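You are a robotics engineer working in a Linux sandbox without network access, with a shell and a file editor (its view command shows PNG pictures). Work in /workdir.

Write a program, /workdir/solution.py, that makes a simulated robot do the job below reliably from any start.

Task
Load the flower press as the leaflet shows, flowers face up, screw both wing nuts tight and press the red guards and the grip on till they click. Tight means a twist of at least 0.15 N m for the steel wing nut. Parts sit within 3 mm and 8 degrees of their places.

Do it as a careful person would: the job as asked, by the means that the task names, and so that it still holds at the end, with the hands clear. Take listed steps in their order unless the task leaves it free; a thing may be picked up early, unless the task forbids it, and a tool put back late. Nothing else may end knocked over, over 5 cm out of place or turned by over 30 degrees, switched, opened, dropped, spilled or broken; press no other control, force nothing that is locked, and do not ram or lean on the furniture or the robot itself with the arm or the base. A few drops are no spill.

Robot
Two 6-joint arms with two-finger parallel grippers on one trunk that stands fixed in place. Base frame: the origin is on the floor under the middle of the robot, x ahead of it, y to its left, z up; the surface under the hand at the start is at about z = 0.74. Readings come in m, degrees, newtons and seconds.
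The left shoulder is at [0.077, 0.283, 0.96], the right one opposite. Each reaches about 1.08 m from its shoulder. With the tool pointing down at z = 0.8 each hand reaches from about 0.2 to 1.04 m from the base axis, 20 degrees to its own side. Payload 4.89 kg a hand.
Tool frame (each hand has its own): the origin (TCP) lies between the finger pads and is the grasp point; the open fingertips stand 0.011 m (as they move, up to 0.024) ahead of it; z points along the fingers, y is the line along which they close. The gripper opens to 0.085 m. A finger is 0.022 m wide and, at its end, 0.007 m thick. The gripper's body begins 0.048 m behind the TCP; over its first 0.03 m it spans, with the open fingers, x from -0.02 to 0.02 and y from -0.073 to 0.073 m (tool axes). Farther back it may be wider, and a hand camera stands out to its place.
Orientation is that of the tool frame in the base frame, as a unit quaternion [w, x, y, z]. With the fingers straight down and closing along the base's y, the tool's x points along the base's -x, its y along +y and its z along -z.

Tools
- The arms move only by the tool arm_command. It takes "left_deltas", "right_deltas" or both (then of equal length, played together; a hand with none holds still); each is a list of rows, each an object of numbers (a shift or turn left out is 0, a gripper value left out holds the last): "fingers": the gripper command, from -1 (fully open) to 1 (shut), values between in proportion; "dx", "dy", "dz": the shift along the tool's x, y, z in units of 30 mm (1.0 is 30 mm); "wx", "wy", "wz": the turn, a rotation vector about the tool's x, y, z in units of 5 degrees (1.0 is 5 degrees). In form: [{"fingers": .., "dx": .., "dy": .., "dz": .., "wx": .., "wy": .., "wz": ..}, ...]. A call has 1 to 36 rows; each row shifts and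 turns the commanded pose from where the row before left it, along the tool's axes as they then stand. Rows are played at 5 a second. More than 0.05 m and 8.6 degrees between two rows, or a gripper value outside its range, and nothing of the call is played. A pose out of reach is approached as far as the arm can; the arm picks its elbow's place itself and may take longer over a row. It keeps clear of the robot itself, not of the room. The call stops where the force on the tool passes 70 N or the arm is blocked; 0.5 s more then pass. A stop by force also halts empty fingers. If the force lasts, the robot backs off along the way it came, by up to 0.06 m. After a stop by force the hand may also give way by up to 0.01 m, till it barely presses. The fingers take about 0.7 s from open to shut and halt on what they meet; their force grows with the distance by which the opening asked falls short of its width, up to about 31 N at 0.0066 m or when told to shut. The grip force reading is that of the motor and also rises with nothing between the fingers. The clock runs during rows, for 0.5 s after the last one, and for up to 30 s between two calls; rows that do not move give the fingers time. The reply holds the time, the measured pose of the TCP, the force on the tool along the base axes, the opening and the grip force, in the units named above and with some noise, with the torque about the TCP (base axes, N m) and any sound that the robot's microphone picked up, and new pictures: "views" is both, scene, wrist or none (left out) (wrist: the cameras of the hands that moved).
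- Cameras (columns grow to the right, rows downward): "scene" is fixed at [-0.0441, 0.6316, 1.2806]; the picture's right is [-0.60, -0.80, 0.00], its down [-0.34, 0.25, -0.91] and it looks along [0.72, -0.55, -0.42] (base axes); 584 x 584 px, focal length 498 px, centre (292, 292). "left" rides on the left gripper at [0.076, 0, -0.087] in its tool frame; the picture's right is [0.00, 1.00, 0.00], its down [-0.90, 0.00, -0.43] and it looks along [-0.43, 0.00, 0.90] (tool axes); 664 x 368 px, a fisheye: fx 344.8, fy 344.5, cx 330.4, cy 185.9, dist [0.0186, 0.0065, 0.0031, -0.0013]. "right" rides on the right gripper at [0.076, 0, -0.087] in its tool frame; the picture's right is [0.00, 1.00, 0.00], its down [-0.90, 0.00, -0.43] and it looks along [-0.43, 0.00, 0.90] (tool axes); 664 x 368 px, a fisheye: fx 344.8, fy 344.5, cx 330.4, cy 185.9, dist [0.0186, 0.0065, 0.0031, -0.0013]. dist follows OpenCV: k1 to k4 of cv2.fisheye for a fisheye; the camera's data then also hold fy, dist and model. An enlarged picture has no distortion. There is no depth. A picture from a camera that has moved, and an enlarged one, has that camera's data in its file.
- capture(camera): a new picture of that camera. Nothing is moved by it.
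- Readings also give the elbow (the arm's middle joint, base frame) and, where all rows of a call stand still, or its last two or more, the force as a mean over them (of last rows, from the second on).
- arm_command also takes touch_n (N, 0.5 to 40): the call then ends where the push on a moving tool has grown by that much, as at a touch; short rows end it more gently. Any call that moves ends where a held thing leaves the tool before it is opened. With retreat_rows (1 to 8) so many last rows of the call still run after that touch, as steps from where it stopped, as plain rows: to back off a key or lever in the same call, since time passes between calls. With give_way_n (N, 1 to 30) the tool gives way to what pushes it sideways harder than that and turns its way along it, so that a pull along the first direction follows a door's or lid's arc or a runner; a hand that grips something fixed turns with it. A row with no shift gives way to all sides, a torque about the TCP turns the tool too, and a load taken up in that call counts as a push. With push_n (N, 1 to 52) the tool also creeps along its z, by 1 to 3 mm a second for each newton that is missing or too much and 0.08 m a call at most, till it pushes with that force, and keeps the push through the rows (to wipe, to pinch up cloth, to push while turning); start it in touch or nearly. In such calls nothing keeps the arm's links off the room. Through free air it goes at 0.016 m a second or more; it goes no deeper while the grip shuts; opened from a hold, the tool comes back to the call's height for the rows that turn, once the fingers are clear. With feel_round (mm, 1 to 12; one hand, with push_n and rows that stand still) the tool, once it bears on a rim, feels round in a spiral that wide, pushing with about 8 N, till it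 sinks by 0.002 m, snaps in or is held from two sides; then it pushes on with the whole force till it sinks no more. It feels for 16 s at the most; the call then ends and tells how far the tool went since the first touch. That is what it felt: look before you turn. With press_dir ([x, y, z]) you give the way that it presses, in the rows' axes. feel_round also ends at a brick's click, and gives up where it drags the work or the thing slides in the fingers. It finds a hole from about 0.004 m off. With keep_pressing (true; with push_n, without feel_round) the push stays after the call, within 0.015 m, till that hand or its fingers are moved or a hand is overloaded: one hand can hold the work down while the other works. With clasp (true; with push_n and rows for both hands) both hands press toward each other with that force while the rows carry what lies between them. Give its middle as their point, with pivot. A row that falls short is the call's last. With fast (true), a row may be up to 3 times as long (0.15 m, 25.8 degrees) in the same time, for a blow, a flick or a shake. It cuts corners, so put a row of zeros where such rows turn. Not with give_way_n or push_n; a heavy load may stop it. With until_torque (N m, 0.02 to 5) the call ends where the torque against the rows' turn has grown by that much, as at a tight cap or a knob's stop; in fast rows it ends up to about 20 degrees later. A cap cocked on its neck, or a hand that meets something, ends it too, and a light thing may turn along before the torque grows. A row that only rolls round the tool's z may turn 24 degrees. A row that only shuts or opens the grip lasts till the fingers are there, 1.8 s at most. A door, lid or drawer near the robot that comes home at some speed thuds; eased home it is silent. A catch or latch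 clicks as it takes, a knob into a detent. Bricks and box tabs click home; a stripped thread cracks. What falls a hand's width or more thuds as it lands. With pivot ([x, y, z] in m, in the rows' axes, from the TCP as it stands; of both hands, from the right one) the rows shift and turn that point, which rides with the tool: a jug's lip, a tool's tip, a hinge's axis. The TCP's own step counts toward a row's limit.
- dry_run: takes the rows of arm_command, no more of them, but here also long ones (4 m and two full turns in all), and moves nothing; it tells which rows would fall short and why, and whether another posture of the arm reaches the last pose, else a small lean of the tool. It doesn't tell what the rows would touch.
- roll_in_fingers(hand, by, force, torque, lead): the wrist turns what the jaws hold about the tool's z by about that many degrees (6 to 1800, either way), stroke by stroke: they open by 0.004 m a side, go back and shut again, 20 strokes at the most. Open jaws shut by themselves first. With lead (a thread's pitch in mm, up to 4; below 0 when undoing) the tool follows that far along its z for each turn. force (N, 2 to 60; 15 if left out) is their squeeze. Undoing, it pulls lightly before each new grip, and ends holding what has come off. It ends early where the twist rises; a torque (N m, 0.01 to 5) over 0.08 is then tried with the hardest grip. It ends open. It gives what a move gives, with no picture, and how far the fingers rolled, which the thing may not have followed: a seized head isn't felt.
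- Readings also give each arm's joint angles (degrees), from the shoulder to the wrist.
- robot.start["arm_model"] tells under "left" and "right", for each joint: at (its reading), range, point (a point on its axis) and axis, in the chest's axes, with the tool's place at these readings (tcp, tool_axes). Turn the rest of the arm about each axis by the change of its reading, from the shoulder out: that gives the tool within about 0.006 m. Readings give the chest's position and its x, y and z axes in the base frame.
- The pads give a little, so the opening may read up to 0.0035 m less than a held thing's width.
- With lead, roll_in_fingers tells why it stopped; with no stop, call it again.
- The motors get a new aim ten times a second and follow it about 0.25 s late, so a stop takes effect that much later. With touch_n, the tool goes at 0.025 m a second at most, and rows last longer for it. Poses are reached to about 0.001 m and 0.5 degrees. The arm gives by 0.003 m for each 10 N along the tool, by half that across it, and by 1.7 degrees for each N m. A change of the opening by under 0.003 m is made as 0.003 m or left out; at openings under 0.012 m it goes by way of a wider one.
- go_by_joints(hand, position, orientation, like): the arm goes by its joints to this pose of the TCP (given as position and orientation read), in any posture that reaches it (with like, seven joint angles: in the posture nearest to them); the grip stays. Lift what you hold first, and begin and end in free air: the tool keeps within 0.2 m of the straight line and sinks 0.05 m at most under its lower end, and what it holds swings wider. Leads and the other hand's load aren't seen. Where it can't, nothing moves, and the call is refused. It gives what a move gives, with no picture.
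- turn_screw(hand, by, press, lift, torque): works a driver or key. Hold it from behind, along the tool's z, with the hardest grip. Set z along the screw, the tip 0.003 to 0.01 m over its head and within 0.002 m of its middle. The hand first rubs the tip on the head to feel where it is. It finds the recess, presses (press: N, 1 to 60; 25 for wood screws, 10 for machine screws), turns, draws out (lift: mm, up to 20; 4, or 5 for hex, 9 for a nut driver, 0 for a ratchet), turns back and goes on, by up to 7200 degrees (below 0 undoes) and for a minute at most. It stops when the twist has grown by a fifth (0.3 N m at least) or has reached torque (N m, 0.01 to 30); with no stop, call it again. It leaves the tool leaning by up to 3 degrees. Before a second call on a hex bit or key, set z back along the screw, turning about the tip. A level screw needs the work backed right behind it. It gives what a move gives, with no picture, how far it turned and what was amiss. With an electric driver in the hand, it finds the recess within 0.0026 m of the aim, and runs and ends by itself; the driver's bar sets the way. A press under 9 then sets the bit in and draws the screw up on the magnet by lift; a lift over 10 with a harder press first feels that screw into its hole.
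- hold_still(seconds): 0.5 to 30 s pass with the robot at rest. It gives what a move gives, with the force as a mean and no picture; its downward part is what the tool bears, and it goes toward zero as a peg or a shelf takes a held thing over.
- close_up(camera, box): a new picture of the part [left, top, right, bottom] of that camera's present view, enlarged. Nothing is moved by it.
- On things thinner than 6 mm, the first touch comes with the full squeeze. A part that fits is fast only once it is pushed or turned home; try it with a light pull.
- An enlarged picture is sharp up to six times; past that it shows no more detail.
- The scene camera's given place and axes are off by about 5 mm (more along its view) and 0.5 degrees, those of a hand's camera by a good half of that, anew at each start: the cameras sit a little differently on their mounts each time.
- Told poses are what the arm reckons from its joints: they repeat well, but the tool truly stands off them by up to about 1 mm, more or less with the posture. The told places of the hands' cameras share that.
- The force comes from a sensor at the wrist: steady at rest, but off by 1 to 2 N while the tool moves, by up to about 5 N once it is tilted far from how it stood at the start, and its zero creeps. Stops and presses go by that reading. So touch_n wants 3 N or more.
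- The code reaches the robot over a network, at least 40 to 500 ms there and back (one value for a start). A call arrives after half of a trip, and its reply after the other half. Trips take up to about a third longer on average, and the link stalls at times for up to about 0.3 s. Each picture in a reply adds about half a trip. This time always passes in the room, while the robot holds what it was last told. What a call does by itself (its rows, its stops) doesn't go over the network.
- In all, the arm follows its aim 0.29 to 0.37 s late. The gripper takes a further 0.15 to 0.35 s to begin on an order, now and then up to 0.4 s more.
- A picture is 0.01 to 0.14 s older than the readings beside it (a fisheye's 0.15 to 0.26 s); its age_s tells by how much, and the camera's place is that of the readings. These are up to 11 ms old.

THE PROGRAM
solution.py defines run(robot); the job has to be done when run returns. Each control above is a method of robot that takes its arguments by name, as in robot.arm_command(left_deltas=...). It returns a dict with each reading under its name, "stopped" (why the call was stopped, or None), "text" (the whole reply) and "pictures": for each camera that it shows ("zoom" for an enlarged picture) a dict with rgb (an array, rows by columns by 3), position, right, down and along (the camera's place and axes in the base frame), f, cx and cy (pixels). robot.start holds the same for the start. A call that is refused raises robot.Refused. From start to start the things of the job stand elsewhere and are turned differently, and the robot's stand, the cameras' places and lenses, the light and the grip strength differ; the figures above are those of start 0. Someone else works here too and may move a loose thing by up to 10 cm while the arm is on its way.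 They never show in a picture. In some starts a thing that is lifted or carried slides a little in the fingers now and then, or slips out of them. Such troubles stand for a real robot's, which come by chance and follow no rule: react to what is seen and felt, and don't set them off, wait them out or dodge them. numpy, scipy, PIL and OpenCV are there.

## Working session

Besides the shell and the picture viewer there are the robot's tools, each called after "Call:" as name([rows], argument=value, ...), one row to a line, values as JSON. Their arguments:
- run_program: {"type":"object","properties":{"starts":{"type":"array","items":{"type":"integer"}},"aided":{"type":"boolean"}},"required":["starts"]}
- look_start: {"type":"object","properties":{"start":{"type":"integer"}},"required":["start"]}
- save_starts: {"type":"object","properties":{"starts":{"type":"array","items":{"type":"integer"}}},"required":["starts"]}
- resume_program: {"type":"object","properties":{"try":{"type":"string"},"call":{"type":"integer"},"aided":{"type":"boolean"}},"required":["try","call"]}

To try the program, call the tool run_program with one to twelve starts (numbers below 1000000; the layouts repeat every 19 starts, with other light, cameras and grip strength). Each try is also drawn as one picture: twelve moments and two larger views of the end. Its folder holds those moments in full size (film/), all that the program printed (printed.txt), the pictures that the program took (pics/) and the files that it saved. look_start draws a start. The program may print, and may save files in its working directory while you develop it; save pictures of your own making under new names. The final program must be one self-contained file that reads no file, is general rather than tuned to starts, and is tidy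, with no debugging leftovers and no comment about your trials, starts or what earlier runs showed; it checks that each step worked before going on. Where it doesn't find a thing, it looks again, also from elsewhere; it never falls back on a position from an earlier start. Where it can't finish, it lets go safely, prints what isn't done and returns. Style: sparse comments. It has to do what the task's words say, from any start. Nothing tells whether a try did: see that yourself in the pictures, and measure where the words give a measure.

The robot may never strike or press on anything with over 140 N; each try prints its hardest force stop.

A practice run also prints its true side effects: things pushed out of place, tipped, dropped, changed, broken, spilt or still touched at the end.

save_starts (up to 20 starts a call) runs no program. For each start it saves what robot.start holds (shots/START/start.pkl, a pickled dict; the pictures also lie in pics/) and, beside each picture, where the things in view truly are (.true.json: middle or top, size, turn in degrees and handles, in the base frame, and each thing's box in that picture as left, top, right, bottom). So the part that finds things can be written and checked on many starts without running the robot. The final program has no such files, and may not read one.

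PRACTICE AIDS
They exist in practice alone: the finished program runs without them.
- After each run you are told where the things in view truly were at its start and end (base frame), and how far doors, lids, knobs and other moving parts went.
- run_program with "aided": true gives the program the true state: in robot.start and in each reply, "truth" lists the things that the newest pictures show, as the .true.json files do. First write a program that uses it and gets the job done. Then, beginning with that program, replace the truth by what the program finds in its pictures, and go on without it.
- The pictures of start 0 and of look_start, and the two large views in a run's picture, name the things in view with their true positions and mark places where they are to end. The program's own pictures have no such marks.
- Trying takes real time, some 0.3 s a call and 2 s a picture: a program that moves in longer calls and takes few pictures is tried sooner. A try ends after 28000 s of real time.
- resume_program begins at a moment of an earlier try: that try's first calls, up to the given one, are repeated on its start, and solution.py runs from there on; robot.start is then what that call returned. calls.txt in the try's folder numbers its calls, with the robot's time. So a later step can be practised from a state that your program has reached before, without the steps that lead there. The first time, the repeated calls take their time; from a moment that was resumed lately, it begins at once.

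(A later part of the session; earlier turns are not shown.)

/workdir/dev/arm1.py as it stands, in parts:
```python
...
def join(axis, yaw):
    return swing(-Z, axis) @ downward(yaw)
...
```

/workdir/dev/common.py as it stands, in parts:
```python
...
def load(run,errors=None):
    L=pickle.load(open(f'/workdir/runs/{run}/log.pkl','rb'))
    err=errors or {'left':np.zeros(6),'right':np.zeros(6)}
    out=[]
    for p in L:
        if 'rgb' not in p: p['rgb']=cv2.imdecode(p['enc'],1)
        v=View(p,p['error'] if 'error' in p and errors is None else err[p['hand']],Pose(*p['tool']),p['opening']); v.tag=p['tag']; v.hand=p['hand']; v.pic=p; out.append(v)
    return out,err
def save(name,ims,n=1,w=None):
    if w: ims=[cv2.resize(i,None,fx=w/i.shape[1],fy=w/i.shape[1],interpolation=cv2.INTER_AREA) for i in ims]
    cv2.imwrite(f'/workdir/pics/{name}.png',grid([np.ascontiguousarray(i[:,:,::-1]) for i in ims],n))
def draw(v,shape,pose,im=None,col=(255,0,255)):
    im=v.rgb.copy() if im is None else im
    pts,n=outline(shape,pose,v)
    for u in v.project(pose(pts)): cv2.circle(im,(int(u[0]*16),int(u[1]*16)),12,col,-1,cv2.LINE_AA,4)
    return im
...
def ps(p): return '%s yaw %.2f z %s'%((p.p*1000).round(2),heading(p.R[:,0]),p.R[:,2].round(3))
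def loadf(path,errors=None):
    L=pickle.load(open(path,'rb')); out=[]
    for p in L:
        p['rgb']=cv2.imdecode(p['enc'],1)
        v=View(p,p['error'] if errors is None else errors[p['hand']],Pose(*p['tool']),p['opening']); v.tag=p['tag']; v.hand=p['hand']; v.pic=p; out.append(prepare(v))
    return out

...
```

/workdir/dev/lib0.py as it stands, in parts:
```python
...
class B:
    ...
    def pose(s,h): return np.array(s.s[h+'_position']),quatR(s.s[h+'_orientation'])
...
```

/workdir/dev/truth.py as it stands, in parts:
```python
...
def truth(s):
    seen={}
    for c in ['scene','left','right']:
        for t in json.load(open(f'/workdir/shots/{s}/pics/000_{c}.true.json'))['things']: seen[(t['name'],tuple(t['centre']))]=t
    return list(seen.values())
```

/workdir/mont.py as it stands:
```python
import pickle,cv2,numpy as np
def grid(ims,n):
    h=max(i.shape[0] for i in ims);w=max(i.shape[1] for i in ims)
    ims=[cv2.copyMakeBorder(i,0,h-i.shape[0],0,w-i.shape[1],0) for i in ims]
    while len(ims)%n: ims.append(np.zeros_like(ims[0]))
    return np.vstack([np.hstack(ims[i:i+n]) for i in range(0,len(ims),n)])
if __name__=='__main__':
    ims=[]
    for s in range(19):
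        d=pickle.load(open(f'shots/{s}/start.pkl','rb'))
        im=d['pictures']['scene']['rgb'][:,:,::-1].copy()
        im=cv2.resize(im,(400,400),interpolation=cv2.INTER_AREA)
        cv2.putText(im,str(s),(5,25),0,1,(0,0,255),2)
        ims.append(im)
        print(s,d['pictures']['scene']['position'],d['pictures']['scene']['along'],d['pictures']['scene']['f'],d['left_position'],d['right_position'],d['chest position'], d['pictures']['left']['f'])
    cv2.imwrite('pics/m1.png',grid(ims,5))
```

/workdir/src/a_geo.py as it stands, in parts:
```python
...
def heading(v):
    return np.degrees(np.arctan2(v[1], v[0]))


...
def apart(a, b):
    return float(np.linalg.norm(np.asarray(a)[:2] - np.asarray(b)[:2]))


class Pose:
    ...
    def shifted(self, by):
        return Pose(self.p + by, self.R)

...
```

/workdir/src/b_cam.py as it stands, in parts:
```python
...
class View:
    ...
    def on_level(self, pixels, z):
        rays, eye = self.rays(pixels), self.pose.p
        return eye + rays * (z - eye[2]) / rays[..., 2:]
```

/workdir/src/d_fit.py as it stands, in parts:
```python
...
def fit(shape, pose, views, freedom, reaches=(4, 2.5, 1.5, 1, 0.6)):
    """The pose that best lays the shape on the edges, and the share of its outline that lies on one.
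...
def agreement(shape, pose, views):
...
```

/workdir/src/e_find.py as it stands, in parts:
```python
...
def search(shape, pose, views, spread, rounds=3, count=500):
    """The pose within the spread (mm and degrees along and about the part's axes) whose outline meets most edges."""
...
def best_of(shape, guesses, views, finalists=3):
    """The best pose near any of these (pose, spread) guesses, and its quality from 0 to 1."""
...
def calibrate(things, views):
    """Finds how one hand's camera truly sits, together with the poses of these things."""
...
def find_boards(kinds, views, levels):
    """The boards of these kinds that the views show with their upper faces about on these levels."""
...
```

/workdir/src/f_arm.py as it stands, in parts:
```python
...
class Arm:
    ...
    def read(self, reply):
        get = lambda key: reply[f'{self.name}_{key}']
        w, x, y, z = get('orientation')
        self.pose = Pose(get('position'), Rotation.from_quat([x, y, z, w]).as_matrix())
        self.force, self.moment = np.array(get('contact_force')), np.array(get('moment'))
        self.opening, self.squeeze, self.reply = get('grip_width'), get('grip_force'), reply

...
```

```bash
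cd /workdir; cat dev/common.py dev/e20.py dev/x.py dev/t10.py dev/truth.py
```

```text
import sys,pickle,glob,time
sys.path.insert(0,'/workdir')
from mont import grid
for f in sorted(glob.glob('/workdir/src/[a-e]_*.py')): exec(compile(open(f).read(),f,'exec'))
def load(run,errors=None):
    L=pickle.load(open(f'/workdir/runs/{run}/log.pkl','rb'))
    err=errors or {'left':np.zeros(6),'right':np.zeros(6)}
    out=[]
    for p in L:
        if 'rgb' not in p: p['rgb']=cv2.imdecode(p['enc'],1)
        v=View(p,p['error'] if 'error' in p and errors is None else err[p['hand']],Pose(*p['tool']),p['opening']); v.tag=p['tag']; v.hand=p['hand']; v.pic=p; out.append(v)
    return out,err
def save(name,ims,n=1,w=None):
    if w: ims=[cv2.resize(i,None,fx=w/i.shape[1],fy=w/i.shape[1],interpolation=cv2.INTER_AREA) for i in ims]
    cv2.imwrite(f'/workdir/pics/{name}.png',grid([np.ascontiguousarray(i[:,:,::-1]) for i in ims],n))
def draw(v,shape,pose,im=None,col=(255,0,255)):
    im=v.rgb.copy() if im is None else im
    pts,n=outline(shape,pose,v)
    for u in v.project(pose(pts)): cv2.circle(im,(int(u[0]*16),int(u[1]*16)),12,col,-1,cv2.LINE_AA,4)
    return im
def crop(v,im,P,half=0.1,out=400):
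    u=v.project(np.array(P)); h=int(half*v.f/((P-v.pose.p)@v.pose.R[:,2]))
    return cv2.resize(cv2.getRectSubPix(im,(2*h,2*h),(float(u[0]),float(u[1]))),(out,out),interpolation=cv2.INTER_CUBIC)
def ps(p): return '%s yaw %.2f z %s'%((p.p*1000).round(2),heading(p.R[:,0]),p.R[:,2].round(3))
def loadf(path,errors=None):
    L=pickle.load(open(path,'rb')); out=[]
    for p in L:
        p['rgb']=cv2.imdecode(p['enc'],1)
        v=View(p,p['error'] if errors is None else errors[p['hand']],Pose(*p['tool']),p['opening']); v.tag=p['tag']; v.hand=p['hand']; v.pic=p; out.append(prepare(v))
    return out

sys.path.insert(0,'/workdir/dev')
from truth import truth
def vantage(point,distance,yaw,tilt=0.0):
    R=downward(yaw,tilt); ray=R@CAMERA_MOUNT.R@turn(X,8)@Z
    return Pose(np.array(point)-ray*distance-R@CAMERA_MOUNT.p,R)
SURVEY=[(.57,15),(.69,12),(.76,-6)]
def run(robot):
  try:
    A=[Arm(robot,'left'),Arm(robot,'right')]
    T=robot.start['truth']; T=T['things'] if isinstance(T,dict) else T
    pickle.dump(T,open('truth.pkl','wb'))
    home=lambda a: a.move(Pose([.5,.5*a.side,1.0],downward()))
    home(A[1])
    def survey(a):
        for y,rows in ((.42,SURVEY),(.12,SURVEY[::-1])):
            for x,t in rows:
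                a.move(eye([x,y*a.side,1.10],downward(0,t))); a.look()
    def calib(a):
        c=min((t for t in T if t['size'][2]<.0045 and t['size'][0]>.1),key=lambda t:apart(t['centre'],(.68,.3*a.side))+t['tilt']*.01)['centre']
        for d,yaw,t in ((.25,0,22),(.22,-75,0),(.28,-130,-5),(.25,-30,-22),(.2,0,0),(.25,40,-20),(.28,120,-5),(.22,75,18)):
            G=vantage(c,d,yaw,t)
            if a.reaches(G): a.move(G); a.look()
            else: print('skip',a.name,yaw,t,np.round(a.posture(G),2))
    for a in A: survey(a); calib(a); home(a)
    print(a.reply['time'])
  finally: dump()
ERR={'right':[1.45,-1.03,-4.7,0.27,0.03,0.23],'left':[0.62,1.12,-3.7,-0.02,0.18,-0.09]}
def arms(robot):
    A=[Arm(robot,'left'),Arm(robot,'right')]
    for a in A: a.camera_error[:]=ERR[a.name]
    return A
def park(a): a.move(Pose([a.aim.p[0],a.aim.p[1],max(a.aim.p[2],.9)],a.aim.R)); a.move(Pose([.62,.33*a.side,.92],downward()),opening=.085)
def seebase(a,base,level):
    a.move(eye(base([-.07,0,.25]),downward(heading(base.R[:,0])))); v=a.look()
    b,q=fit(press_shape(level),base,[v],[3,3,2,.1,.1,3]); print(a.name,'base',ps(b),round(q,2)); return b,v
def views3(a,p,h=.15,yaw=0,w=.08):
    V=[]
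    for d in ((-.11,0),(-.02,.07),(-.02,-.07)):
        a.move(eye(np.array(p)+turn(Z,yaw)@[d[0],d[1],h],downward(yaw))); V.append(a.look(np.array(p),w))
    return V
def best(sh,p,Rs,V,free,reaches=(4,2.5,1.5,1,.6)):
    out=[fit(sh,Pose(p,R)*Pose(-sh.middle),V,free,reaches) for R in Rs]
    return max(out,key=lambda t:t[1])
BASE=Pose([.7953,.0182,.74],turn(Z,-12.77)); LEVEL=63
def frame(y,z):
    z=unit(z); y=unit(y-z*(y@z)); return np.stack([np.cross(y,z),y,z],1)
side=lambda y: turn(Z,y)@turn(X,90)
def up(a,z=.88): a.move(Pose([a.aim.p[0],a.aim.p[1],max(z,a.aim.p[2])],a.aim.R))
def over(a,G,back=.04,opening=None):
    P=G.shifted(-G.R[:,2]*back); up(a); a.move(Pose([P.p[0],P.p[1],max(.88,P.p[2])],P.R),opening); a.move(P)
def tr(robot,*names):
    r=robot.capture(camera='scene')
    T=r['truth']; T=T['things'] if isinstance(T,dict) else T
    return [(t['name'][-4:],t['centre'],t['yaw']) for t in T if any(n in t['name'] for n in names)]
def spin(a,d,n=8,lead=0): return [a.aim*Pose([0,0,lead*d/360*j/n],turn(Z,d*j/n)) for j in range(1,n+1)]
def sounds(a): return [l[:90] for l in a.reply['text'].split('\n') if not l.startswith(('left','right','chest','time'))]
def stop_at(h,base,end):
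    z=unit(base.R@[-.35*end,.45*end,-.82]); Rs=frame(base.R@[0,end,0],z)
    if Rs[2,0]<0: Rs=Rs@turn(Z,180)
    G=Pose(base([.065*end,-.034*end,.042])-z*.024,Rs); print('stop',np.round(h.posture(G),2))
    over(h,G,.05,0.0); h.move(G,step=.004,touch_n=4)
def strokes(robot,a,S,yaw,fast):
    G=Pose(S+Z*(.073+finger_reach(.018)),downward(yaw)); print('fork',np.round(a.posture(G),2),np.round(a.posture(G*Pose(R=turn(Z,180))),2))
    a.move(G,.046); a.settle(G)
    for k in range(20):
        a.grip(.018); s=a.follow(spin(a,180,9 if k<fast else 36),until_torque=.25)
        print(k,a.reply['time'],(a.pose.p*1000).round(1),'%.0f'%lean_and_yaw(a.pose.R)[1],a.opening,a.moment[2],sounds(a))
        if s:
            for j in range(8):
                a.follow(spin(a,1,1),still=3); print('    ',a.opening,a.squeeze,a.moment[2],sounds(a))
                if a.moment[2]>.4: break
            a.grip(.046); return
        a.grip(.046); a.move(G)
exec(open('/workdir/dev/common.py').read())
import multiprocessing as mp
cv2.setNumThreads(1); np.set_printoptions(precision=2,suppress=True,linewidth=200)
def job(s):
    err={'left':np.zeros(6),'right':np.zeros(6)}
    A=loadf(f'/workdir/data/{s}.pkl',err); V=[v for v in A if v.tag=='survey']; T=truth(s); t0=time.time(); qs=[]
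    for h in err:
        C=[v for v in A if v.hand==h]; c=C[-1].on_level(np.array([332,260]),.75)
        sheets=[t for t in find_boards(['sheet'],[C[1],C[2],C[4]],[.754]) if t.name!='blank']
        qs.append(calibrate(sorted(sheets,key=lambda t:apart(t.middle,c))[:3],C))
    t2=time.time()
    boards=find_boards(BOARDS,V,[.754]); t3=time.time()
    front=np.median([k.middle[0] for k in boards])-.23
    spots=[p for p in lumps(V,level_grid([.75,0],.68,.749,.002),boards) if front<p[0]<front+.4][:40]
    small=find_small(list(RESTS),V,spots); t4=time.time(); out=[]
    for th in boards+small:
        t=min(T,key=lambda t:apart(t['centre'],th.middle)); ok=apart(t['centre'],th.middle)<.012
        v=showing(V,th.middle[None]+box((-15,15),(-15,15),(0,)))[0]
        out.append(dict(s=s,kind=th.kind,name=th.name,q=th.quality,e=0,lab=t['name'] if ok else '',d=(th.middle-t['centre'])*1000,tilt=(angle(th.pose.R[:,2],Z),t['tilt']),mid=th.middle,R=th.pose.R,p=th.pose.p,im=crop(v,draw(v,th.shape,th.pose),th.middle,.03 if th in small else .09,62)))
    print(s,np.round(qs,2),len(spots),np.diff([t0,t2,t3,t4]).round(),end='; ',flush=True)
    return out,err
if __name__=='__main__':
    O=mp.Pool(2).map(job,range(19),1); pickle.dump(O,open('/workdir/data/all.pkl','wb'))
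import json,numpy as np
def truth(s):
    seen={}
    for c in ['scene','left','right']:
        for t in json.load(open(f'/workdir/shots/{s}/pics/000_{c}.true.json'))['things']: seen[(t['name'],tuple(t['centre']))]=t
    return list(seen.values())
```

```bash
cd /workdir && cat dev/e6.py dev/e9.py dev/e11.py
```

```text
def run(robot):
  try:
    L,R=arms(robot)
    base=Pose([.796,.019,.74],turn(Z,-13)); level=16
    D=[(.797,.131,-2),(.794,.22,0),(.766,.283,0),(.762,.359,-3),(.8,.449,-11)]
    B=[(.78,-.36,-3),(.766,-.188,-13),(.762,-.279,2),(.779,-.46,21),(.879,-.143,-42)]
    base,_=seebase(L,base,16)
    for i in range(10):
        a=(L,R)[i%2]; x,y,yaw=(D,B)[i%2][i//2]; sh=SHAPES['top' if i==9 else 'sheet']; W=sh.size[1]
        P=Pose([x,y,.75 if i<9 else .746],turn(Z,yaw))
        a.move(eye(P([-.07,0,.23]),downward(yaw))); v=a.look(); P,q=fit(sh,P,[v],[5,5,4,3,5,3],(6,4,2.5,1.5,1,.6))
        under=.005 if i<9 else 0.0
        g=lambda: P*Pose([.010,0,-under+finger_reach(W)],downward(0))
        a.move(g().shifted(Z*.03),opening=W+.01); v=a.look(); P,q=fit(sh,P,[v],[3,3,2,1,1,3]); G=g()
        a.settle(G.shifted(Z*.012)); s=a.move(G,step=.002,touch_n=4)
        a.grip(0); plan=a.pose.inverse()*P; w0=a.opening,a.squeeze
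        a.move(G.shifted(Z*.125)); v=a.look(); Q,q=fit(sh,a.pose*plan,[v],[3,3,3,2,3,3]); held=a.pose.inverse()*Q
        print(i,'touch' if s else '',w0,a.opening,'plan',(plan.p*1000).round(1),'held',ps(held),round(q,2))
        if q<.6: return
        goal=lambda z: base*Pose([0,0,z])*held.inverse()
        a.settle(goal(.107)); v=a.look(); Q,q=fit(sh,a.pose*held,[v],[3,3,3,2,3,3]); held=a.pose.inverse()*Q
        print('      hover',a.opening,ps(held),round(q,2))
        if q<.6: return
        a.settle(goal(.103))
        s=a.move(goal(.090),step=.0015,touch_n=4)
        if s: st(a,'thread'); return
        s=a.move(goal(level*MM+under+.002),step=.005,touch_n=6)
        if s: st(a,'slide')
        a.grip(W+.012); a.move(goal(.115)); level+=sh.size[2]/MM
        base,v=seebase(a,base,level)
        if i==9: show('end%d'%i,v,(press_shape(level),base))
        park(a)
  finally: dump()
def run(robot):
  try:
    L,R=arms(robot); a=L; sh=SHAPES['washer']
    for i,p in enumerate([(.629,.331,.747),(.643,.437,.749)]):
        V=views3(a,p)
        P,q=best(sh,p,[np.eye(3)]+[turn(turn(Z,k)@X,28) for k in range(0,360,90)],V,[3,3,3,20,20,.1])
        print('washer',ps(P),round(q,2),(P(sh.middle)*1000).round(1))
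        for k,v in enumerate(V): show('w%d%d'%(i,k),v,(sh,P))
        n=P.R[:,2]; Rg=frame(np.cross(n,Z),-n)
        if Rg[2,0]<0: Rg=Rg@turn(Z,180)
        G=Pose(P.p+n*(.0008+finger_reach(.024)),Rg); print(a.posture(G))
        a.move(G.shifted(n*.05),opening=.034); a.settle(G.shifted(n*.01)); s=a.move(G.shifted(-n*.004),step=.0015,touch_n=4)
        st(a,'down'); print('under',(a.pose.inverse()*P).p[2]-finger_reach(.034))
        if s: a.move(a.aim.shifted(n*.001))
        a.grip(0); held=a.pose.inverse()*P; print('plan',ps(held),a.opening)
        a.move(G.shifted(n*.03)); 
        S=BASE*Pose([(-.061,.061)[i],0,0])
        T=Pose(S.p+Z*.14,downward(-60)); a.move(Pose([a.aim.p[0],a.aim.p[1],.88],a.aim.R)); a.move(T)
        v=a.look(a.pose(held.p),.05); Q,q=fit(sh,a.pose*held,[v],[2,2,1,5,5,.1]); held=a.pose.inverse()*Q; show('wh%d'%i,v,(sh,Q))
        print('held',ps(held),round(q,2),a.opening)
        if q<.4: return
        Rt=swing(T.R@held.R[:,2],Z)@T.R
        goal=lambda z: Pose(S.p+Z*z-Rt@held.p,Rt)
        a.settle(goal(.103)); v=a.look(S.p+Z*.1,.05); show('wa%d'%i,v,(sh,a.pose*held),(stud(LEVEL),S))
        s=a.move(goal(.090),step=.0015,touch_n=4)
        if s: st(a,'thread'); return
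        s=a.move(goal(LEVEL*MM-.003),step=.002,touch_n=4); st(a,'seat'); print(ps(S.inverse()*a.pose*held))
        a.move(a.aim.shifted(Z*.001)); a.grip(.035); a.move(goal(.115)); park(a)
  finally: dump()
def run(robot):
  try:
    L,R=arms(robot); a=R; sh=SHAPES['nut']
    for i,(p,yaw,th,cam) in enumerate([((.647,-.176,.7472),57,35,1),((.647,-.42,.7472),-74,55,-1)]):
        V=views3(a,p); P,q=best(sh,p,[side(yaw)],V,[3,3,3,8,8,8]); P=P.shifted(Z*(.7472-P(sh.middle)[2]))
        ax=unit(P.R[:,2]*[1,1,0]); t=np.radians(th); z=-np.cos(t)*Z-np.sin(t)*ax; x=cam*(np.cos(t)*ax-np.sin(t)*Z)
        Rg=frame(np.cross(z,x),z); C=P([0,0,.013])
        # contact point relative to the finger's lowest corner
        dx,dz=(5.5,4.3) if th<45 else (4.5,4.7)
        G=Pose(C-Rg@[cam*(11-dx)*MM,0,finger_reach(.037)-dz*MM],Rg); print(a.posture(G))
        over(a,G,.03,.047); a.settle(G.shifted(Z*.008)); s=a.move(G.shifted(-Z*.003),step=.0015,touch_n=4); st(a,'down'); print((a.pose.p-G.p)*1000)
        if s: a.move(a.aim.shifted(Z*.001))
        a.grip(0); held=a.pose.inverse()*P; print('plan',ps(held),a.opening)
        s=a.move(a.aim.shifted(Z*.05)); print(s)
        Rt=downward(-40,90-th) if cam>0 else downward(20,-(90-th))
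        spot=np.array([p[0]-.01,p[1],.74])
        Rt=swing(Rt@held.R[:,2],Z)@Rt
        goal=lambda h: Pose(spot+Z*h-Rt@held.p,Rt)
        print(a.posture(goal(0))); s=a.move(goal(.05)); print(s)
        v=a.look(a.pose(held(sh.middle)),.06); Q,q=fit(sh,a.pose*held,[v],[2,1,2,8,3,3]); held=a.pose.inverse()*Q; show('nh%d'%i,v,(sh,Q)); print('held',ps(held),round(q,2),a.opening)
        Rt=swing(Rt@held.R[:,2],Z)@Rt
        a.move(goal(.008)); s=a.move(goal(-.004),step=.0015,touch_n=4); st(a,'set'); Q=a.pose*held; print(ps(Q))
        a.grip(.05); a.move(a.aim.shifted(Z*.05)); up(a)
        V=views3(a,Q(sh.middle)); P,q=fit(sh,Q,V,[3,3,3,5,5,8]); print('stands',ps(P),q); show('ns%d'%i,V[0],(sh,P))
    park(a)
  finally: dump()
```

```bash
cd /workdir && cat dev/e12.py dev/e17.py dev/e18.py dev/e19.py
```

```text
def run(robot):
  try:
    L,R=arms(robot); a=R; sh=SHAPES['nut']
    P=Pose([.6358,-.1746,.74],turn(Z,-130.3))
    G=Pose(P([0,0,.007+finger_reach(.038)]),downward(-40.3))
    over(a,G,.03,.048); a.settle(G); a.grip(0); held=a.pose.inverse()*P; print('plan',ps(held),a.opening)
    up(a,.89); S=BASE*Pose([-.061,0,0]); T=Pose(S.p+Z*.145,downward(140)); print(a.posture(T)); print(a.move(T))
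    v=a.look(a.pose(held(sh.middle)),.06); Q,q=fit(sh,a.pose*held,[v],[2,1,1.5,3,5,3]); held=a.pose.inverse()*Q; show('nh',v,(sh,Q)); print('held',ps(held),round(q,2),a.opening)
    Rt=swing(T.R@held.R[:,2],Z)@T.R
    goal=lambda z: Pose(S.p+Z*z-Rt@held.p,Rt)
    a.settle(goal(.104)); v=a.look(S.p+Z*.1,.05); show('na',v,(sh,a.pose*held),(stud(LEVEL),S))
    s=a.move(goal(.090),step=.001,touch_n=3); st(a,'touch'); print(ps(S.inverse()*a.pose*held)); v=a.look(S.p+Z*.1,.05); show('nb',v)
    for k in range(6):
        s=a.follow([a.aim*Pose(R=turn(Z,22.5*j)) for j in (1,2)],push_n=4); st(a,'turn'); print('   ',ps(S.inverse()*a.pose*held))
    v=a.look(S.p+Z*.1,.05); show('nc',v)
    s=a.move(a.aim.shifted(Z*.003),step=.001); st(a,'pull')
  finally: dump()
def run(robot):
  try:
    L,R=arms(robot); sh=SHAPES['nut']
    L.grip(.046); up(L,.92); park(L); up(R,.9); a=R
    base,v=seebase(R,Pose([.796,.016,.74],turn(Z,-16.5)),64); base.p[2]=.74
    P=Pose([.6368,-.4207,.74],turn(Z,110.1))
    G=Pose(P([0,0,.007+finger_reach(.038)]),downward(20.1))
    over(a,G,.03,.048); a.settle(G); a.grip(0); held=a.pose.inverse()*P
    up(a,.89); S=base*Pose([.061,0,0]); T=Pose(S.p+Z*.145,downward(100)); print(a.posture(T)); print(a.move(T))
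    v=a.look(a.pose(held(sh.middle)),.06); Q,q=fit(sh,a.pose*held,[v],[2,1,1.5,3,5,3]); held=a.pose.inverse()*Q; print('held',ps(held),round(q,2),a.opening)
    Rt=swing(T.R@held.R[:,2],Z)@T.R
    goal=lambda z: Pose(S.p+Z*z-Rt@held.p,Rt)
    a.settle(goal(.104)); s=a.move(goal(.066),step=.002,touch_n=3); print('touch',ps(S.inverse()*a.pose*held))
    for k in range(2):
        s=a.follow(spin(a,90,12),push_n=4); print('   ',ps(S.inverse()*a.pose*held),a.force,sounds(a))
    a.grip(.046); yaw=lean_and_yaw(a.pose.R)[1]
    stop_at(L,base,-1)
    strokes(robot,a,S.p,yaw+90+90*2-180 if 0 else wrap(yaw+90-90,180)+90 if 0 else wrap(yaw+90-110,180)+110,8)
    up(a,.92); park(a); up(L,.92); park(L); print(tr(robot,'base','nut'))
    base,v=seebase(L,base,64); base.p[2]=.74; park(L)
    stop_at(R,base,1); S=base*Pose([-.061,0,0]); yaw=wrap(heading(base.R[:,0])+10+90+90-90,180)+90
    yaw=wrap(heading(base.R[:,0])+10-20,180)+20
    over(L,Pose(S.p+Z*.12,downward(yaw)),.02,.046); strokes(robot,L,S.p,yaw,0); up(L,.92); park(L); up(R,.92); park(R); print(tr(robot,'base','nut'))
  finally: dump()
def run(robot):
  try:
    L,R=arms(robot); sh=SHAPES['guard']
    base,v=seebase(L,Pose([.797,.015,.74],turn(Z,-20)),64); base.p[2]=.74; up(L,.95)
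    for a,p,e in ((L,(.654,.2533,.74),-1),(R,(.766,-.07,.74),1)):
        up(a,.9); a.move(eye(np.array(p)+[-.08,0,.24],downward(0))); v=a.look(np.array(p),.08); P,q=fit(sh,Pose(p),[v],[3,3,.1,.1,.1,.1]); print(ps(P),q)
        G=Pose(P([0,0,.004+finger_reach(.014)]),downward(0 if e<0 else 70))
        over(a,G,.03,.026); a.settle(G); a.grip(0); held=a.pose.inverse()*P
        up(a,.89); S=base*Pose([.061*e,0,0]); T=Pose(S.p+Z*.145,downward(40*e+10)); print(a.posture(T)); print(a.move(T))
        v=a.look(a.pose(held(sh.middle)),.05); Q,q=fit(sh,a.pose*held,[v],[2,1,1.5,2,2,.1]); held=a.pose.inverse()*Q; print('held',ps(held),round(q,2),a.opening); show('gh%d'%e,v,(sh,Q),(stud(80),S))
        Rt=T.R; goal=lambda z: Pose(S.p+Z*z-Rt@held.p,Rt)
        a.settle(goal(.104)); s=a.move(goal(.085),step=.0015,touch_n=3); print('touch',ps(S.inverse()*a.pose*held),sounds(a))
        for f in (6,12,20,30):
            s=a.follow([a.aim]*6,push_n=f); print('   ',f,ps(S.inverse()*a.pose*held),a.force,a.opening,sounds(a))
        v=a.look(S.p+Z*.1,.05); show('gp%d'%e,v)
        a.grip(.03); up(a,.9); v=a.look(S.p+Z*.09,.06); P,q=fit(sh,S.shifted(Z*.09),[v],[1,1,4,1,1,.1]); print(ps(S.inverse()*P),q); show('ge%d'%e,v,(sh,P)); park(a)
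  finally: dump()
def run(robot):
  try:
    L,R=arms(robot); sh=SHAPES['grip']; a=R
    base,v=seebase(R,Pose([.798,.014,.74],turn(Z,-20)),64); base.p[2]=.74
    top=base*Pose([0,0,.052]); top,q=fit(SHAPES['top'],top,[v],[2,2,.3,.1,.1,2]); print(ps(base.inverse()*top),q); up(a,.95)
    P=Pose([.6060,-.3353,.754],side(112.4)); ax=P.R[:,2]; t=np.radians(45); cam=-1
    z=-np.cos(t)*Z-np.sin(t)*ax; x=cam*(np.cos(t)*ax-np.sin(t)*Z); Rg=frame(np.cross(z,x),z)
    G=Pose(P([0,0,.026])-Rg@[0,0,finger_reach(.028)-.006],Rg); print(a.posture(G))
    over(a,G,.04,.04); a.settle(G); a.grip(0); held=a.pose.inverse()*P; print(a.opening); print(a.move(a.aim.shifted(Z*.06)))
    H=top([0,0,.012]); Rt=downward(70,-45); Rt=swing(Rt@held.R[:,2],Z)@Rt
    goal=lambda h: Pose(H+Z*h-Rt@held.p,Rt); print(a.posture(goal(0)))
    up(a,.92); print(a.move(goal(.07))); a.move(goal(.02))
    v=a.look(a.pose(held(sh.middle)),.08); Q,q=fit(sh,a.pose*held,[v],[2,1,2,8,8,.1]); held=a.pose.inverse()*Q; show('kh',v,(sh,Q),(SHAPES['top'],top)); print('held',ps(held),round(q,2),a.opening)
    Rt=swing(Rt@held.R[:,2],Z)@Rt; rel=lambda: ps(Pose(H).inverse()*a.pose*held)
    a.settle(goal(.004)); s=a.move(goal(-.012),step=.0015,touch_n=3); print('touch',rel(),sounds(a)); v=a.look(H,.08); show('kt',v)
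    s=a.follow([a.aim]*2,push_n=8,feel_round=3,press_dir=list(a.aim.R.T@-Z)); print('feel',rel(),a.force,sounds(a),a.reply['text'].split('\n')[-2:])
    a.grip(.04); a.move(a.aim.shifted(-a.aim.R[:,2]*.04)); up(a,.9); a.move(Pose(H+Z*.08,downward(70)))
    v=a.look(H+Z*.02,.08); P,q=fit(sh,Pose(H-Z*.006),[v],[1,1,3,4,4,.1]); print(ps(Pose(H).inverse()*P),q); show('ks',v,(sh,P))
    a.grip(0); s=a.move(Pose(H+Z*.04,downward(70)),step=.002,touch_n=3); st(a,'top')
    for f in (8,16,24,32,40,50):
        s=a.follow([a.aim]*6,push_n=f); print('   ',f,(a.pose.p*1000).round(1),a.force,a.opening,sounds(a))
        if 'heard' in a.reply['text']: break
    up(a,.89); a.grip(.05); v=a.look(H+Z*.02,.08); P,q=fit(sh,Pose(H-Z*.008),[v],[1,1,3,4,4,.1]); print(ps(Pose(H).inverse()*P),q); show('ke',v,(sh,P)); park(a)
  finally: dump()
```

View /workdir/start0/pics/000_scene.png

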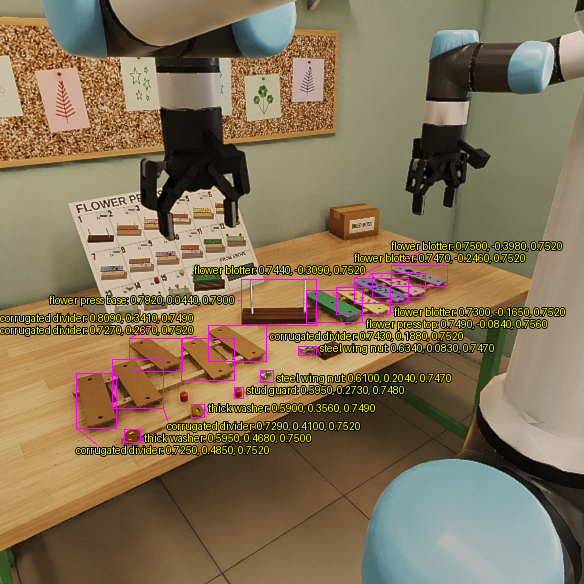

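```bash
cd /workdir && cat > /tmp/l.py <<'E'
import pickle,numpy as np
exec(open('/workdir/dev/common.py').read())
O=pickle.load(open('data/all.pkl','rb'))
for s,(out,err) in enumerate(O):
    T=truth(s)
    f=lambda t:'(%.0f,%.0f,%.0f%s)'%(t['centre'][0]*1e3,t['centre'][1]*1e3,t['yaw'],'/%.0f'%t['tilt'] if t['tilt']>3 and t['tilt']<80 else '')
    g=lambda k:''.join(f(t) for t in T if k in t['name'])
    kn=[o for o in out if o['kind']=='grip']
    print(s,'B',g('base'),'T',g('press top'),'W',g('washer'),'N',g('nut'),'G',''.join('(%.0f,%.0f)'%(o['mid'][0]*1e3,o['mid'][1]*1e3) for o in out if o['kind']=='guard'),'K',''.join('(%.0f,%.0f,%.0f)'%(o['mid'][0]*1e3,o['mid'][1]*1e3,heading(o['R'][:,2])) for o in sorted(kn,key=lambda o:-o['q'])[:1]),'maxx %.0f'%(max(t['centre'][0] for t in T if 'divider' in t['name'] or 'blotter' in t['name'])*1e3))
E
python3 /tmp/l.py
```

```text
0 B (792,44,-125) T (749,-84,1) W (590,356,-89/38)(595,468,-93) N (610,204,-54)(634,83,71) G (641,356)(594,272) K (554,199,61) maxx 809
1 B (796,19,-13) T (879,-143,-42/5) W (629,331,-90/22)(643,437,-85/37) N (647,-176,57)(647,-420,-74) G (767,-70)(655,254) K (624,-329,22) maxx 800
2 B (860,47,-159) T (808,-70,7) W (675,281,-98)(679,439,-90/22) N (693,-268,29)(705,-371,-67) G (725,105)(702,520) K (684,-98,-42) maxx 937
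3 B (682,45,84) T (804,42,94) W (544,401,-92)(510,483,-92) N (610,19,-62)(559,-168,-34) G (581,105)(576,276) K (538,-41,79) maxx 752
4 B (840,-22,22) T (805,-194,-6) W (676,311,-89)(661,366,-90) N (753,-120,-142)(713,-377,80) G (859,484)(847,-132) K (674,141,113) maxx 921
5 B (858,-18,-24) T (852,-145,1) W (678,322,-88/21)(693,414,-87) N (697,-430,-113)(693,-147,111) G (710,-98)(805,78) K (714,96,171) maxx 904
6 B (764,6,76) T (999,-23,130) W (721,307,-81)(695,450,-90) N (701,-275,64)(687,-179,96) G (649,-62)(680,106) K (853,31,-77) maxx 922
7 B (862,42,3) T (825,-50,10/12) W (704,312,-85)(659,488,-87) N (702,-375,-119)(716,-220,-148) G (746,111)(727,145) K (859,-138,-138) maxx 890
8 B (733,4,-38) T (717,-158,-3) W (602,290,-112)(560,393,-96) N (615,-69,-127)(579,-121,-15) G (589,113)(831,344) K (627,-342,138) maxx 824
9 B (825,106,-66) T (808,-39,-179) W (649,374,-117)(649,526,-93) N (639,168,3)(691,38,-64) G (659,428)(620,221) K (720,125,-2) maxx 861
10 B (896,42,155) T (883,-60,-180/7) W (668,355,-104)(695,500,-90) N (689,-267,-164)(751,-415,-69) G (846,180)(658,601) K (682,19,179) maxx 952
11 B (749,-22,18) T (591,99,82) W (595,290,-90)(591,392,-74/26) N (593,-147,-38)(757,-110,14) G (650,-135)(575,-14) K (569,218,-108) maxx 796
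12 B (805,-109,18) T (697,-228,8/5) W (647,174,-80)(644,309,-92) N (623,23,86)(635,-407,169) G (682,-33)(617,-49) K (601,-152,-118) maxx 863
13 B (821,37,-174) T (772,-102,-39/22) W (571,223,-70)(597,442,-88/26) N (675,41,26)(594,-243,56) G (635,124)(660,-18) K (619,-80,60) maxx 761
14 B (777,-21,176) T (819,-181,-15/5) W (594,196,-80)(596,370,-95) N (581,-528,53)(569,-468,2) G (682,-101)(868,173) K (552,68,4) maxx 750
15 B (761,7,45) T (731,-132,-12/7) W (514,227,-77)(524,424,-85) N (636,3,62)(549,-456,-21) G (560,65)(511,319) K (542,-71,137) maxx 689
16 B (736,6,157) T (715,-155,179) W (597,354,-88)(595,400,-90) N (617,-224,165)(553,-196,19) G (646,463) K  maxx 810
17 B (890,-49,-90) T (966,-186,-168/5) W (713,252,-77)(710,334,-87) N (800,-129,-66)(773,-448,102) G (717,-91)(830,-62) K  maxx 900
18 B (735,50,-138) T (665,-79,-1) W (553,327,-91)(545,466,-95) N (567,121,-108)(566,-325,44) G (577,383)(520,118) K (618,69,-10) maxx 766
```

```bash
cd /workdir && cat > dev/t12.py <<'E'
exec(open('/workdir/dev/common.py').read())
cv2.setNumThreads(1); np.set_printoptions(precision=2,suppress=True,linewidth=200)
s=16;h='right'
err={'left':np.zeros(6),'right':np.zeros(6)}
A=loadf(f'/workdir/data/{s}.pkl',err)
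C=[v for v in A if v.hand==h]; c=C[-1].on_level(np.array([332,260]),.75)
sheets=[t for t in find_boards(['sheet'],[C[1],C[2],C[4]],[.754]) if t.name!='blank']
S=sorted(sheets,key=lambda t:apart(t.middle,c))[:3]
for t in S: print(t.name,round(t.quality,2),ps(t.pose))
for t in truth(s):
    if 'blotter' in t['name']: print(t['centre'],t['yaw'],t['tilt'])
q=calibrate(S,C); print(q,err[h])
for t in S: print(t.name,ps(t.pose),np.round([agreement(t.shape,t.pose,[v]) for v in C],2))
ims=[]
for v in C[6:]:
    im=None
    for t in S: im=draw(v,t.shape,t.pose,im)
    ims.append(im)
save('cal',ims,4,380)
E
OMP_NUM_THREADS=1 python3 dev/t12.py; python3 - <<'E'
import pickle,numpy as np
np.set_printoptions(precision=2,suppress=True,linewidth=200)
O=pickle.load(open('/workdir/data/all.pkl','rb'))
E=np.array([e[h] for o,e in O for h in e]); print(E.mean(0),E.std(0),np.abs(E).max(0))
E
```

```text
blue 0.83 [ 699.11 -276.95  754.45] yaw 1.93 z [ 0.01 -0.    1.  ]
yellow 0.77 [ 722.12 -210.95  754.22] yaw -0.92 z [ 0.01 -0.    1.  ]
pink 0.84 [ 716.6  -364.17  753.6 ] yaw -1.25 z [-0.   -0.01  1.  ]
[0.723, -0.366, 0.752] -1.0 0
[0.73, -0.212, 0.752] -1.0 0
[0.707, -0.278, 0.752] 2.0 0
[0.669, -0.455, 0.75] 1.0 6
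0.34457878023386 [-0.    5.5   2.67 -0.56  0.12 -0.03]
blue [ 706.23 -276.2   753.46] yaw 1.92 z [-0. -0.  1.] [0.64 0.62 0.44 0.44 0.55 0.52 0.6  0.08 0.22 0.68 0.6  0.82 0.94 0.12]
yellow [ 728.84 -210.24  753.68] yaw -1.01 z [-0.   -0.01  1.  ] [0.6  0.51 0.57 0.45 0.57 0.66 0.49 0.05 0.17 0.76 0.51 0.78 0.94 0.07]
pink [ 722.35 -363.66  753.41] yaw -1.27 z [-0.02  0.    1.  ] [0.76 0.66 0.55 0.   0.13 0.73 0.31 0.08 0.17 0.57 0.48 0.82 1.   0.19]
[ 0.12 -0.34  0.05 -0.07  0.04 -0.01] [1.41 1.84 3.16 0.21 0.18 0.22] [2.77 5.5  9.1  0.56 0.52 0.48]
```

View /workdir/pics/cal.png

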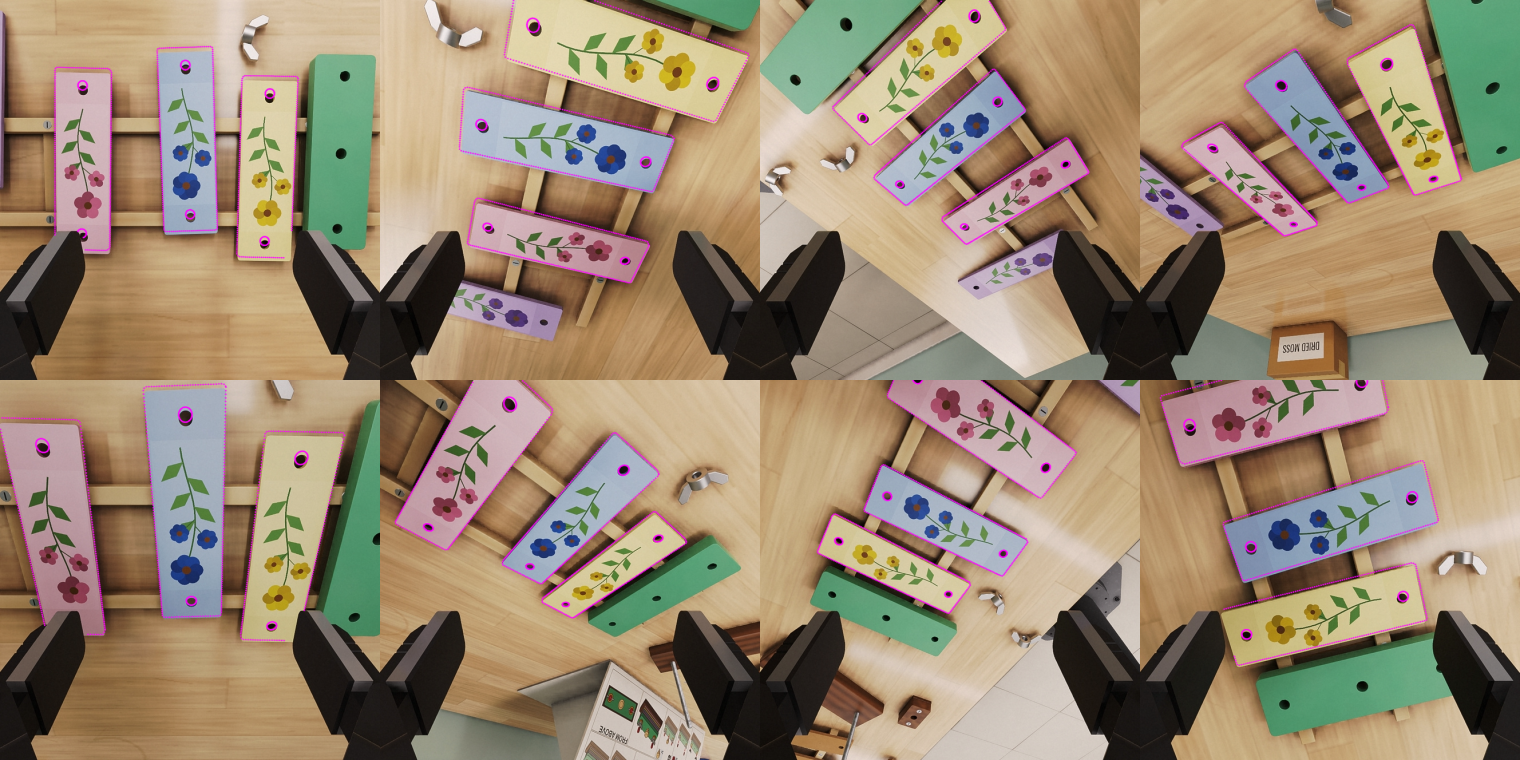

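```bash
cd /workdir && cat > dev/t12.py <<'E'
exec(open('/workdir/dev/common.py').read())
cv2.setNumThreads(1); np.set_printoptions(precision=2,suppress=True,linewidth=200)
s=16;h='right'
err={'left':np.zeros(6),'right':np.zeros(6)}
A=loadf(f'/workdir/data/{s}.pkl',err)
C=[v for v in A if v.hand==h]; c=C[-1].on_level(np.array([332,260]),.75)
sheets=[t for t in find_boards(['sheet'],[C[1],C[2],C[4]],[.754]) if t.name!='blank']
S=sorted(sheets,key=lambda t:apart(t.middle,c))[:3]
for v in C:
    o=[]
    for t in S:
        p,sc=search(t.shape,t.pose,[v],(12,12,8,3,2,2)); p,q=fit(t.shape,p,[v],[3,3,3,2,2,2],(2,1.2,.8))
        p2,q2=best_of(t.shape,[(t.pose.shifted(X*dx),(10,12,8,3,2,2)) for dx in (-.012,0,.012,.024)],[v])
        o.append('%s %.2f | %s %.2f'%((p.p-t.pose.p)*1e3,q,(p2.p-t.pose.p)*1e3,q2))
    print(v.tag,*o)
E
OMP_NUM_THREADS=1 python3 dev/t12.py
```

```text
survey [ 0.76  0.46 -1.75] 0.89 | [ 0.48  0.05 -0.87] 0.78 [ 1.01  0.81 -2.07] 0.89 | [ 2.43  3.62 -6.74] 0.75 [ 0.07 -0.16 -0.99] 0.97 | [ 0.48  0.08 -2.19] 0.86
survey [ 0.87  0.32 -0.64] 0.96 | [ 0.88  0.29 -0.58] 0.86 [ 0.98 -0.14  0.26] 0.92 | [ 0.95  0.24 -0.38] 0.79 [ 0.06 -0.06  0.2 ] 1.00 | [ 0.06 -0.07  0.25] 0.87
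survey [ 0.02  0.59 -1.42] 0.99 | [ 0.01  0.29 -0.95] 0.74 [ 0.06  2.28 -0.86] 0.95 | [ 0.07  2.53 -0.9 ] 0.63 [-0.78  0.18 -1.47] 1.00 | [-0.8   0.26 -1.  ] 0.78
survey [-0.44  1.26  1.88] 0.93 | [-0.33  0.58 -1.18] 0.72 [-0.51  0.47  0.39] 0.71 | [ 0.05 -1.22 -4.06] 0.76 [0. 0. 0.] 0.00 | [-12.   0.   0.] 0.00
survey [-0.03 -0.14 -0.27] 0.89 | [-0.05 -0.21 -0.44] 0.81 [-0.1  -0.68 -1.36] 0.98 | [-0.06 -0.52 -0.79] 0.85 [ 1.31 -6.39 -6.5 ] 0.83 | [-1.71 -0.81  2.42] 0.55
survey [ 0.7   0.44 -0.19] 0.89 | [ 0.86 -0.45 -1.9 ] 0.76 [ 1.64 -0.96 -3.56] 0.98 | [ 1.39 -0.76 -2.81] 0.86 [ 1.69 -0.03  0.41] 0.69 | [ 1.17 -4.14 -3.8 ] 0.71
calib [2.12 0.62 0.75] 1.00 | [2.16 0.61 0.72] 0.88 [2.2  0.72 0.43] 0.92 | [2.05 0.71 0.53] 0.83 [ 1.44 -0.02  0.98] 0.87 | [ 1.06 -0.13  1.02] 0.81
calib [ 5.92  6.87 -2.09] 0.77 | [ 5.97  6.52 -2.24] 0.85 [ 6.06  6.88 -1.11] 1.00 | [ 6.06  6.9  -1.11] 0.87 [ 5.15  6.52 -1.82] 0.96 | [ 5.09  6.45 -1.93] 0.85
calib [12.38  5.22 -3.66] 0.97 | [12.31  4.94 -4.88] 0.86 [12.34  5.8  -2.17] 1.00 | [12.33  5.76 -2.23] 0.86 [11.62  5.47 -2.58] 0.93 | [11.61  5.55 -2.46] 0.84
calib [ 1.31  3.93 -5.08] 0.88 | [ 0.51  4.52 -3.56] 0.82 [ 1.18  3.99 -4.41] 0.98 | [ 1.04  4.   -4.18] 0.86 [ 0.57  3.4  -4.8 ] 0.95 | [-0.33  4.59 -3.39] 0.85
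calib [ 1.07  0.51 -1.6 ] 1.00 | [ 1.1   0.53 -1.5 ] 0.88 [ 1.08  0.55 -1.94] 0.88 | [ 1.09  0.63 -2.16] 0.80 [ 0.13  0.14 -1.18] 0.90 | [ 0.13  0.14 -1.17] 0.81
calib [ 2.15 -4.54 -4.77] 1.00 | [ 2.09 -4.62 -4.6 ] 0.88 [ 2.7  -3.95 -5.62] 0.94 | [ 2.8  -3.77 -5.84] 0.83 [ 1.07 -4.93 -3.27] 0.97 | [ 1.05 -4.99 -3.09] 0.85
calib [11.51 -6.29 -2.6 ] 0.95 | [11.53 -6.18 -2.88] 0.85 [11.57 -6.41 -2.43] 0.92 | [11.64 -6.22 -2.73] 0.83 [10.41 -6.72 -0.79] 1.00 | [10.75 -6.65 -1.8 ] 0.85
calib [ 6.53 -5.26  0.13] 1.00 | [ 6.43 -5.25  0.13] 0.88 [ 6.18 -5.06 -0.38] 0.94 | [ 6.32 -5.15 -0.03] 0.85 [ 5.35 -5.6   0.71] 0.88 | [ 5.39 -5.6   0.79] 0.79
```

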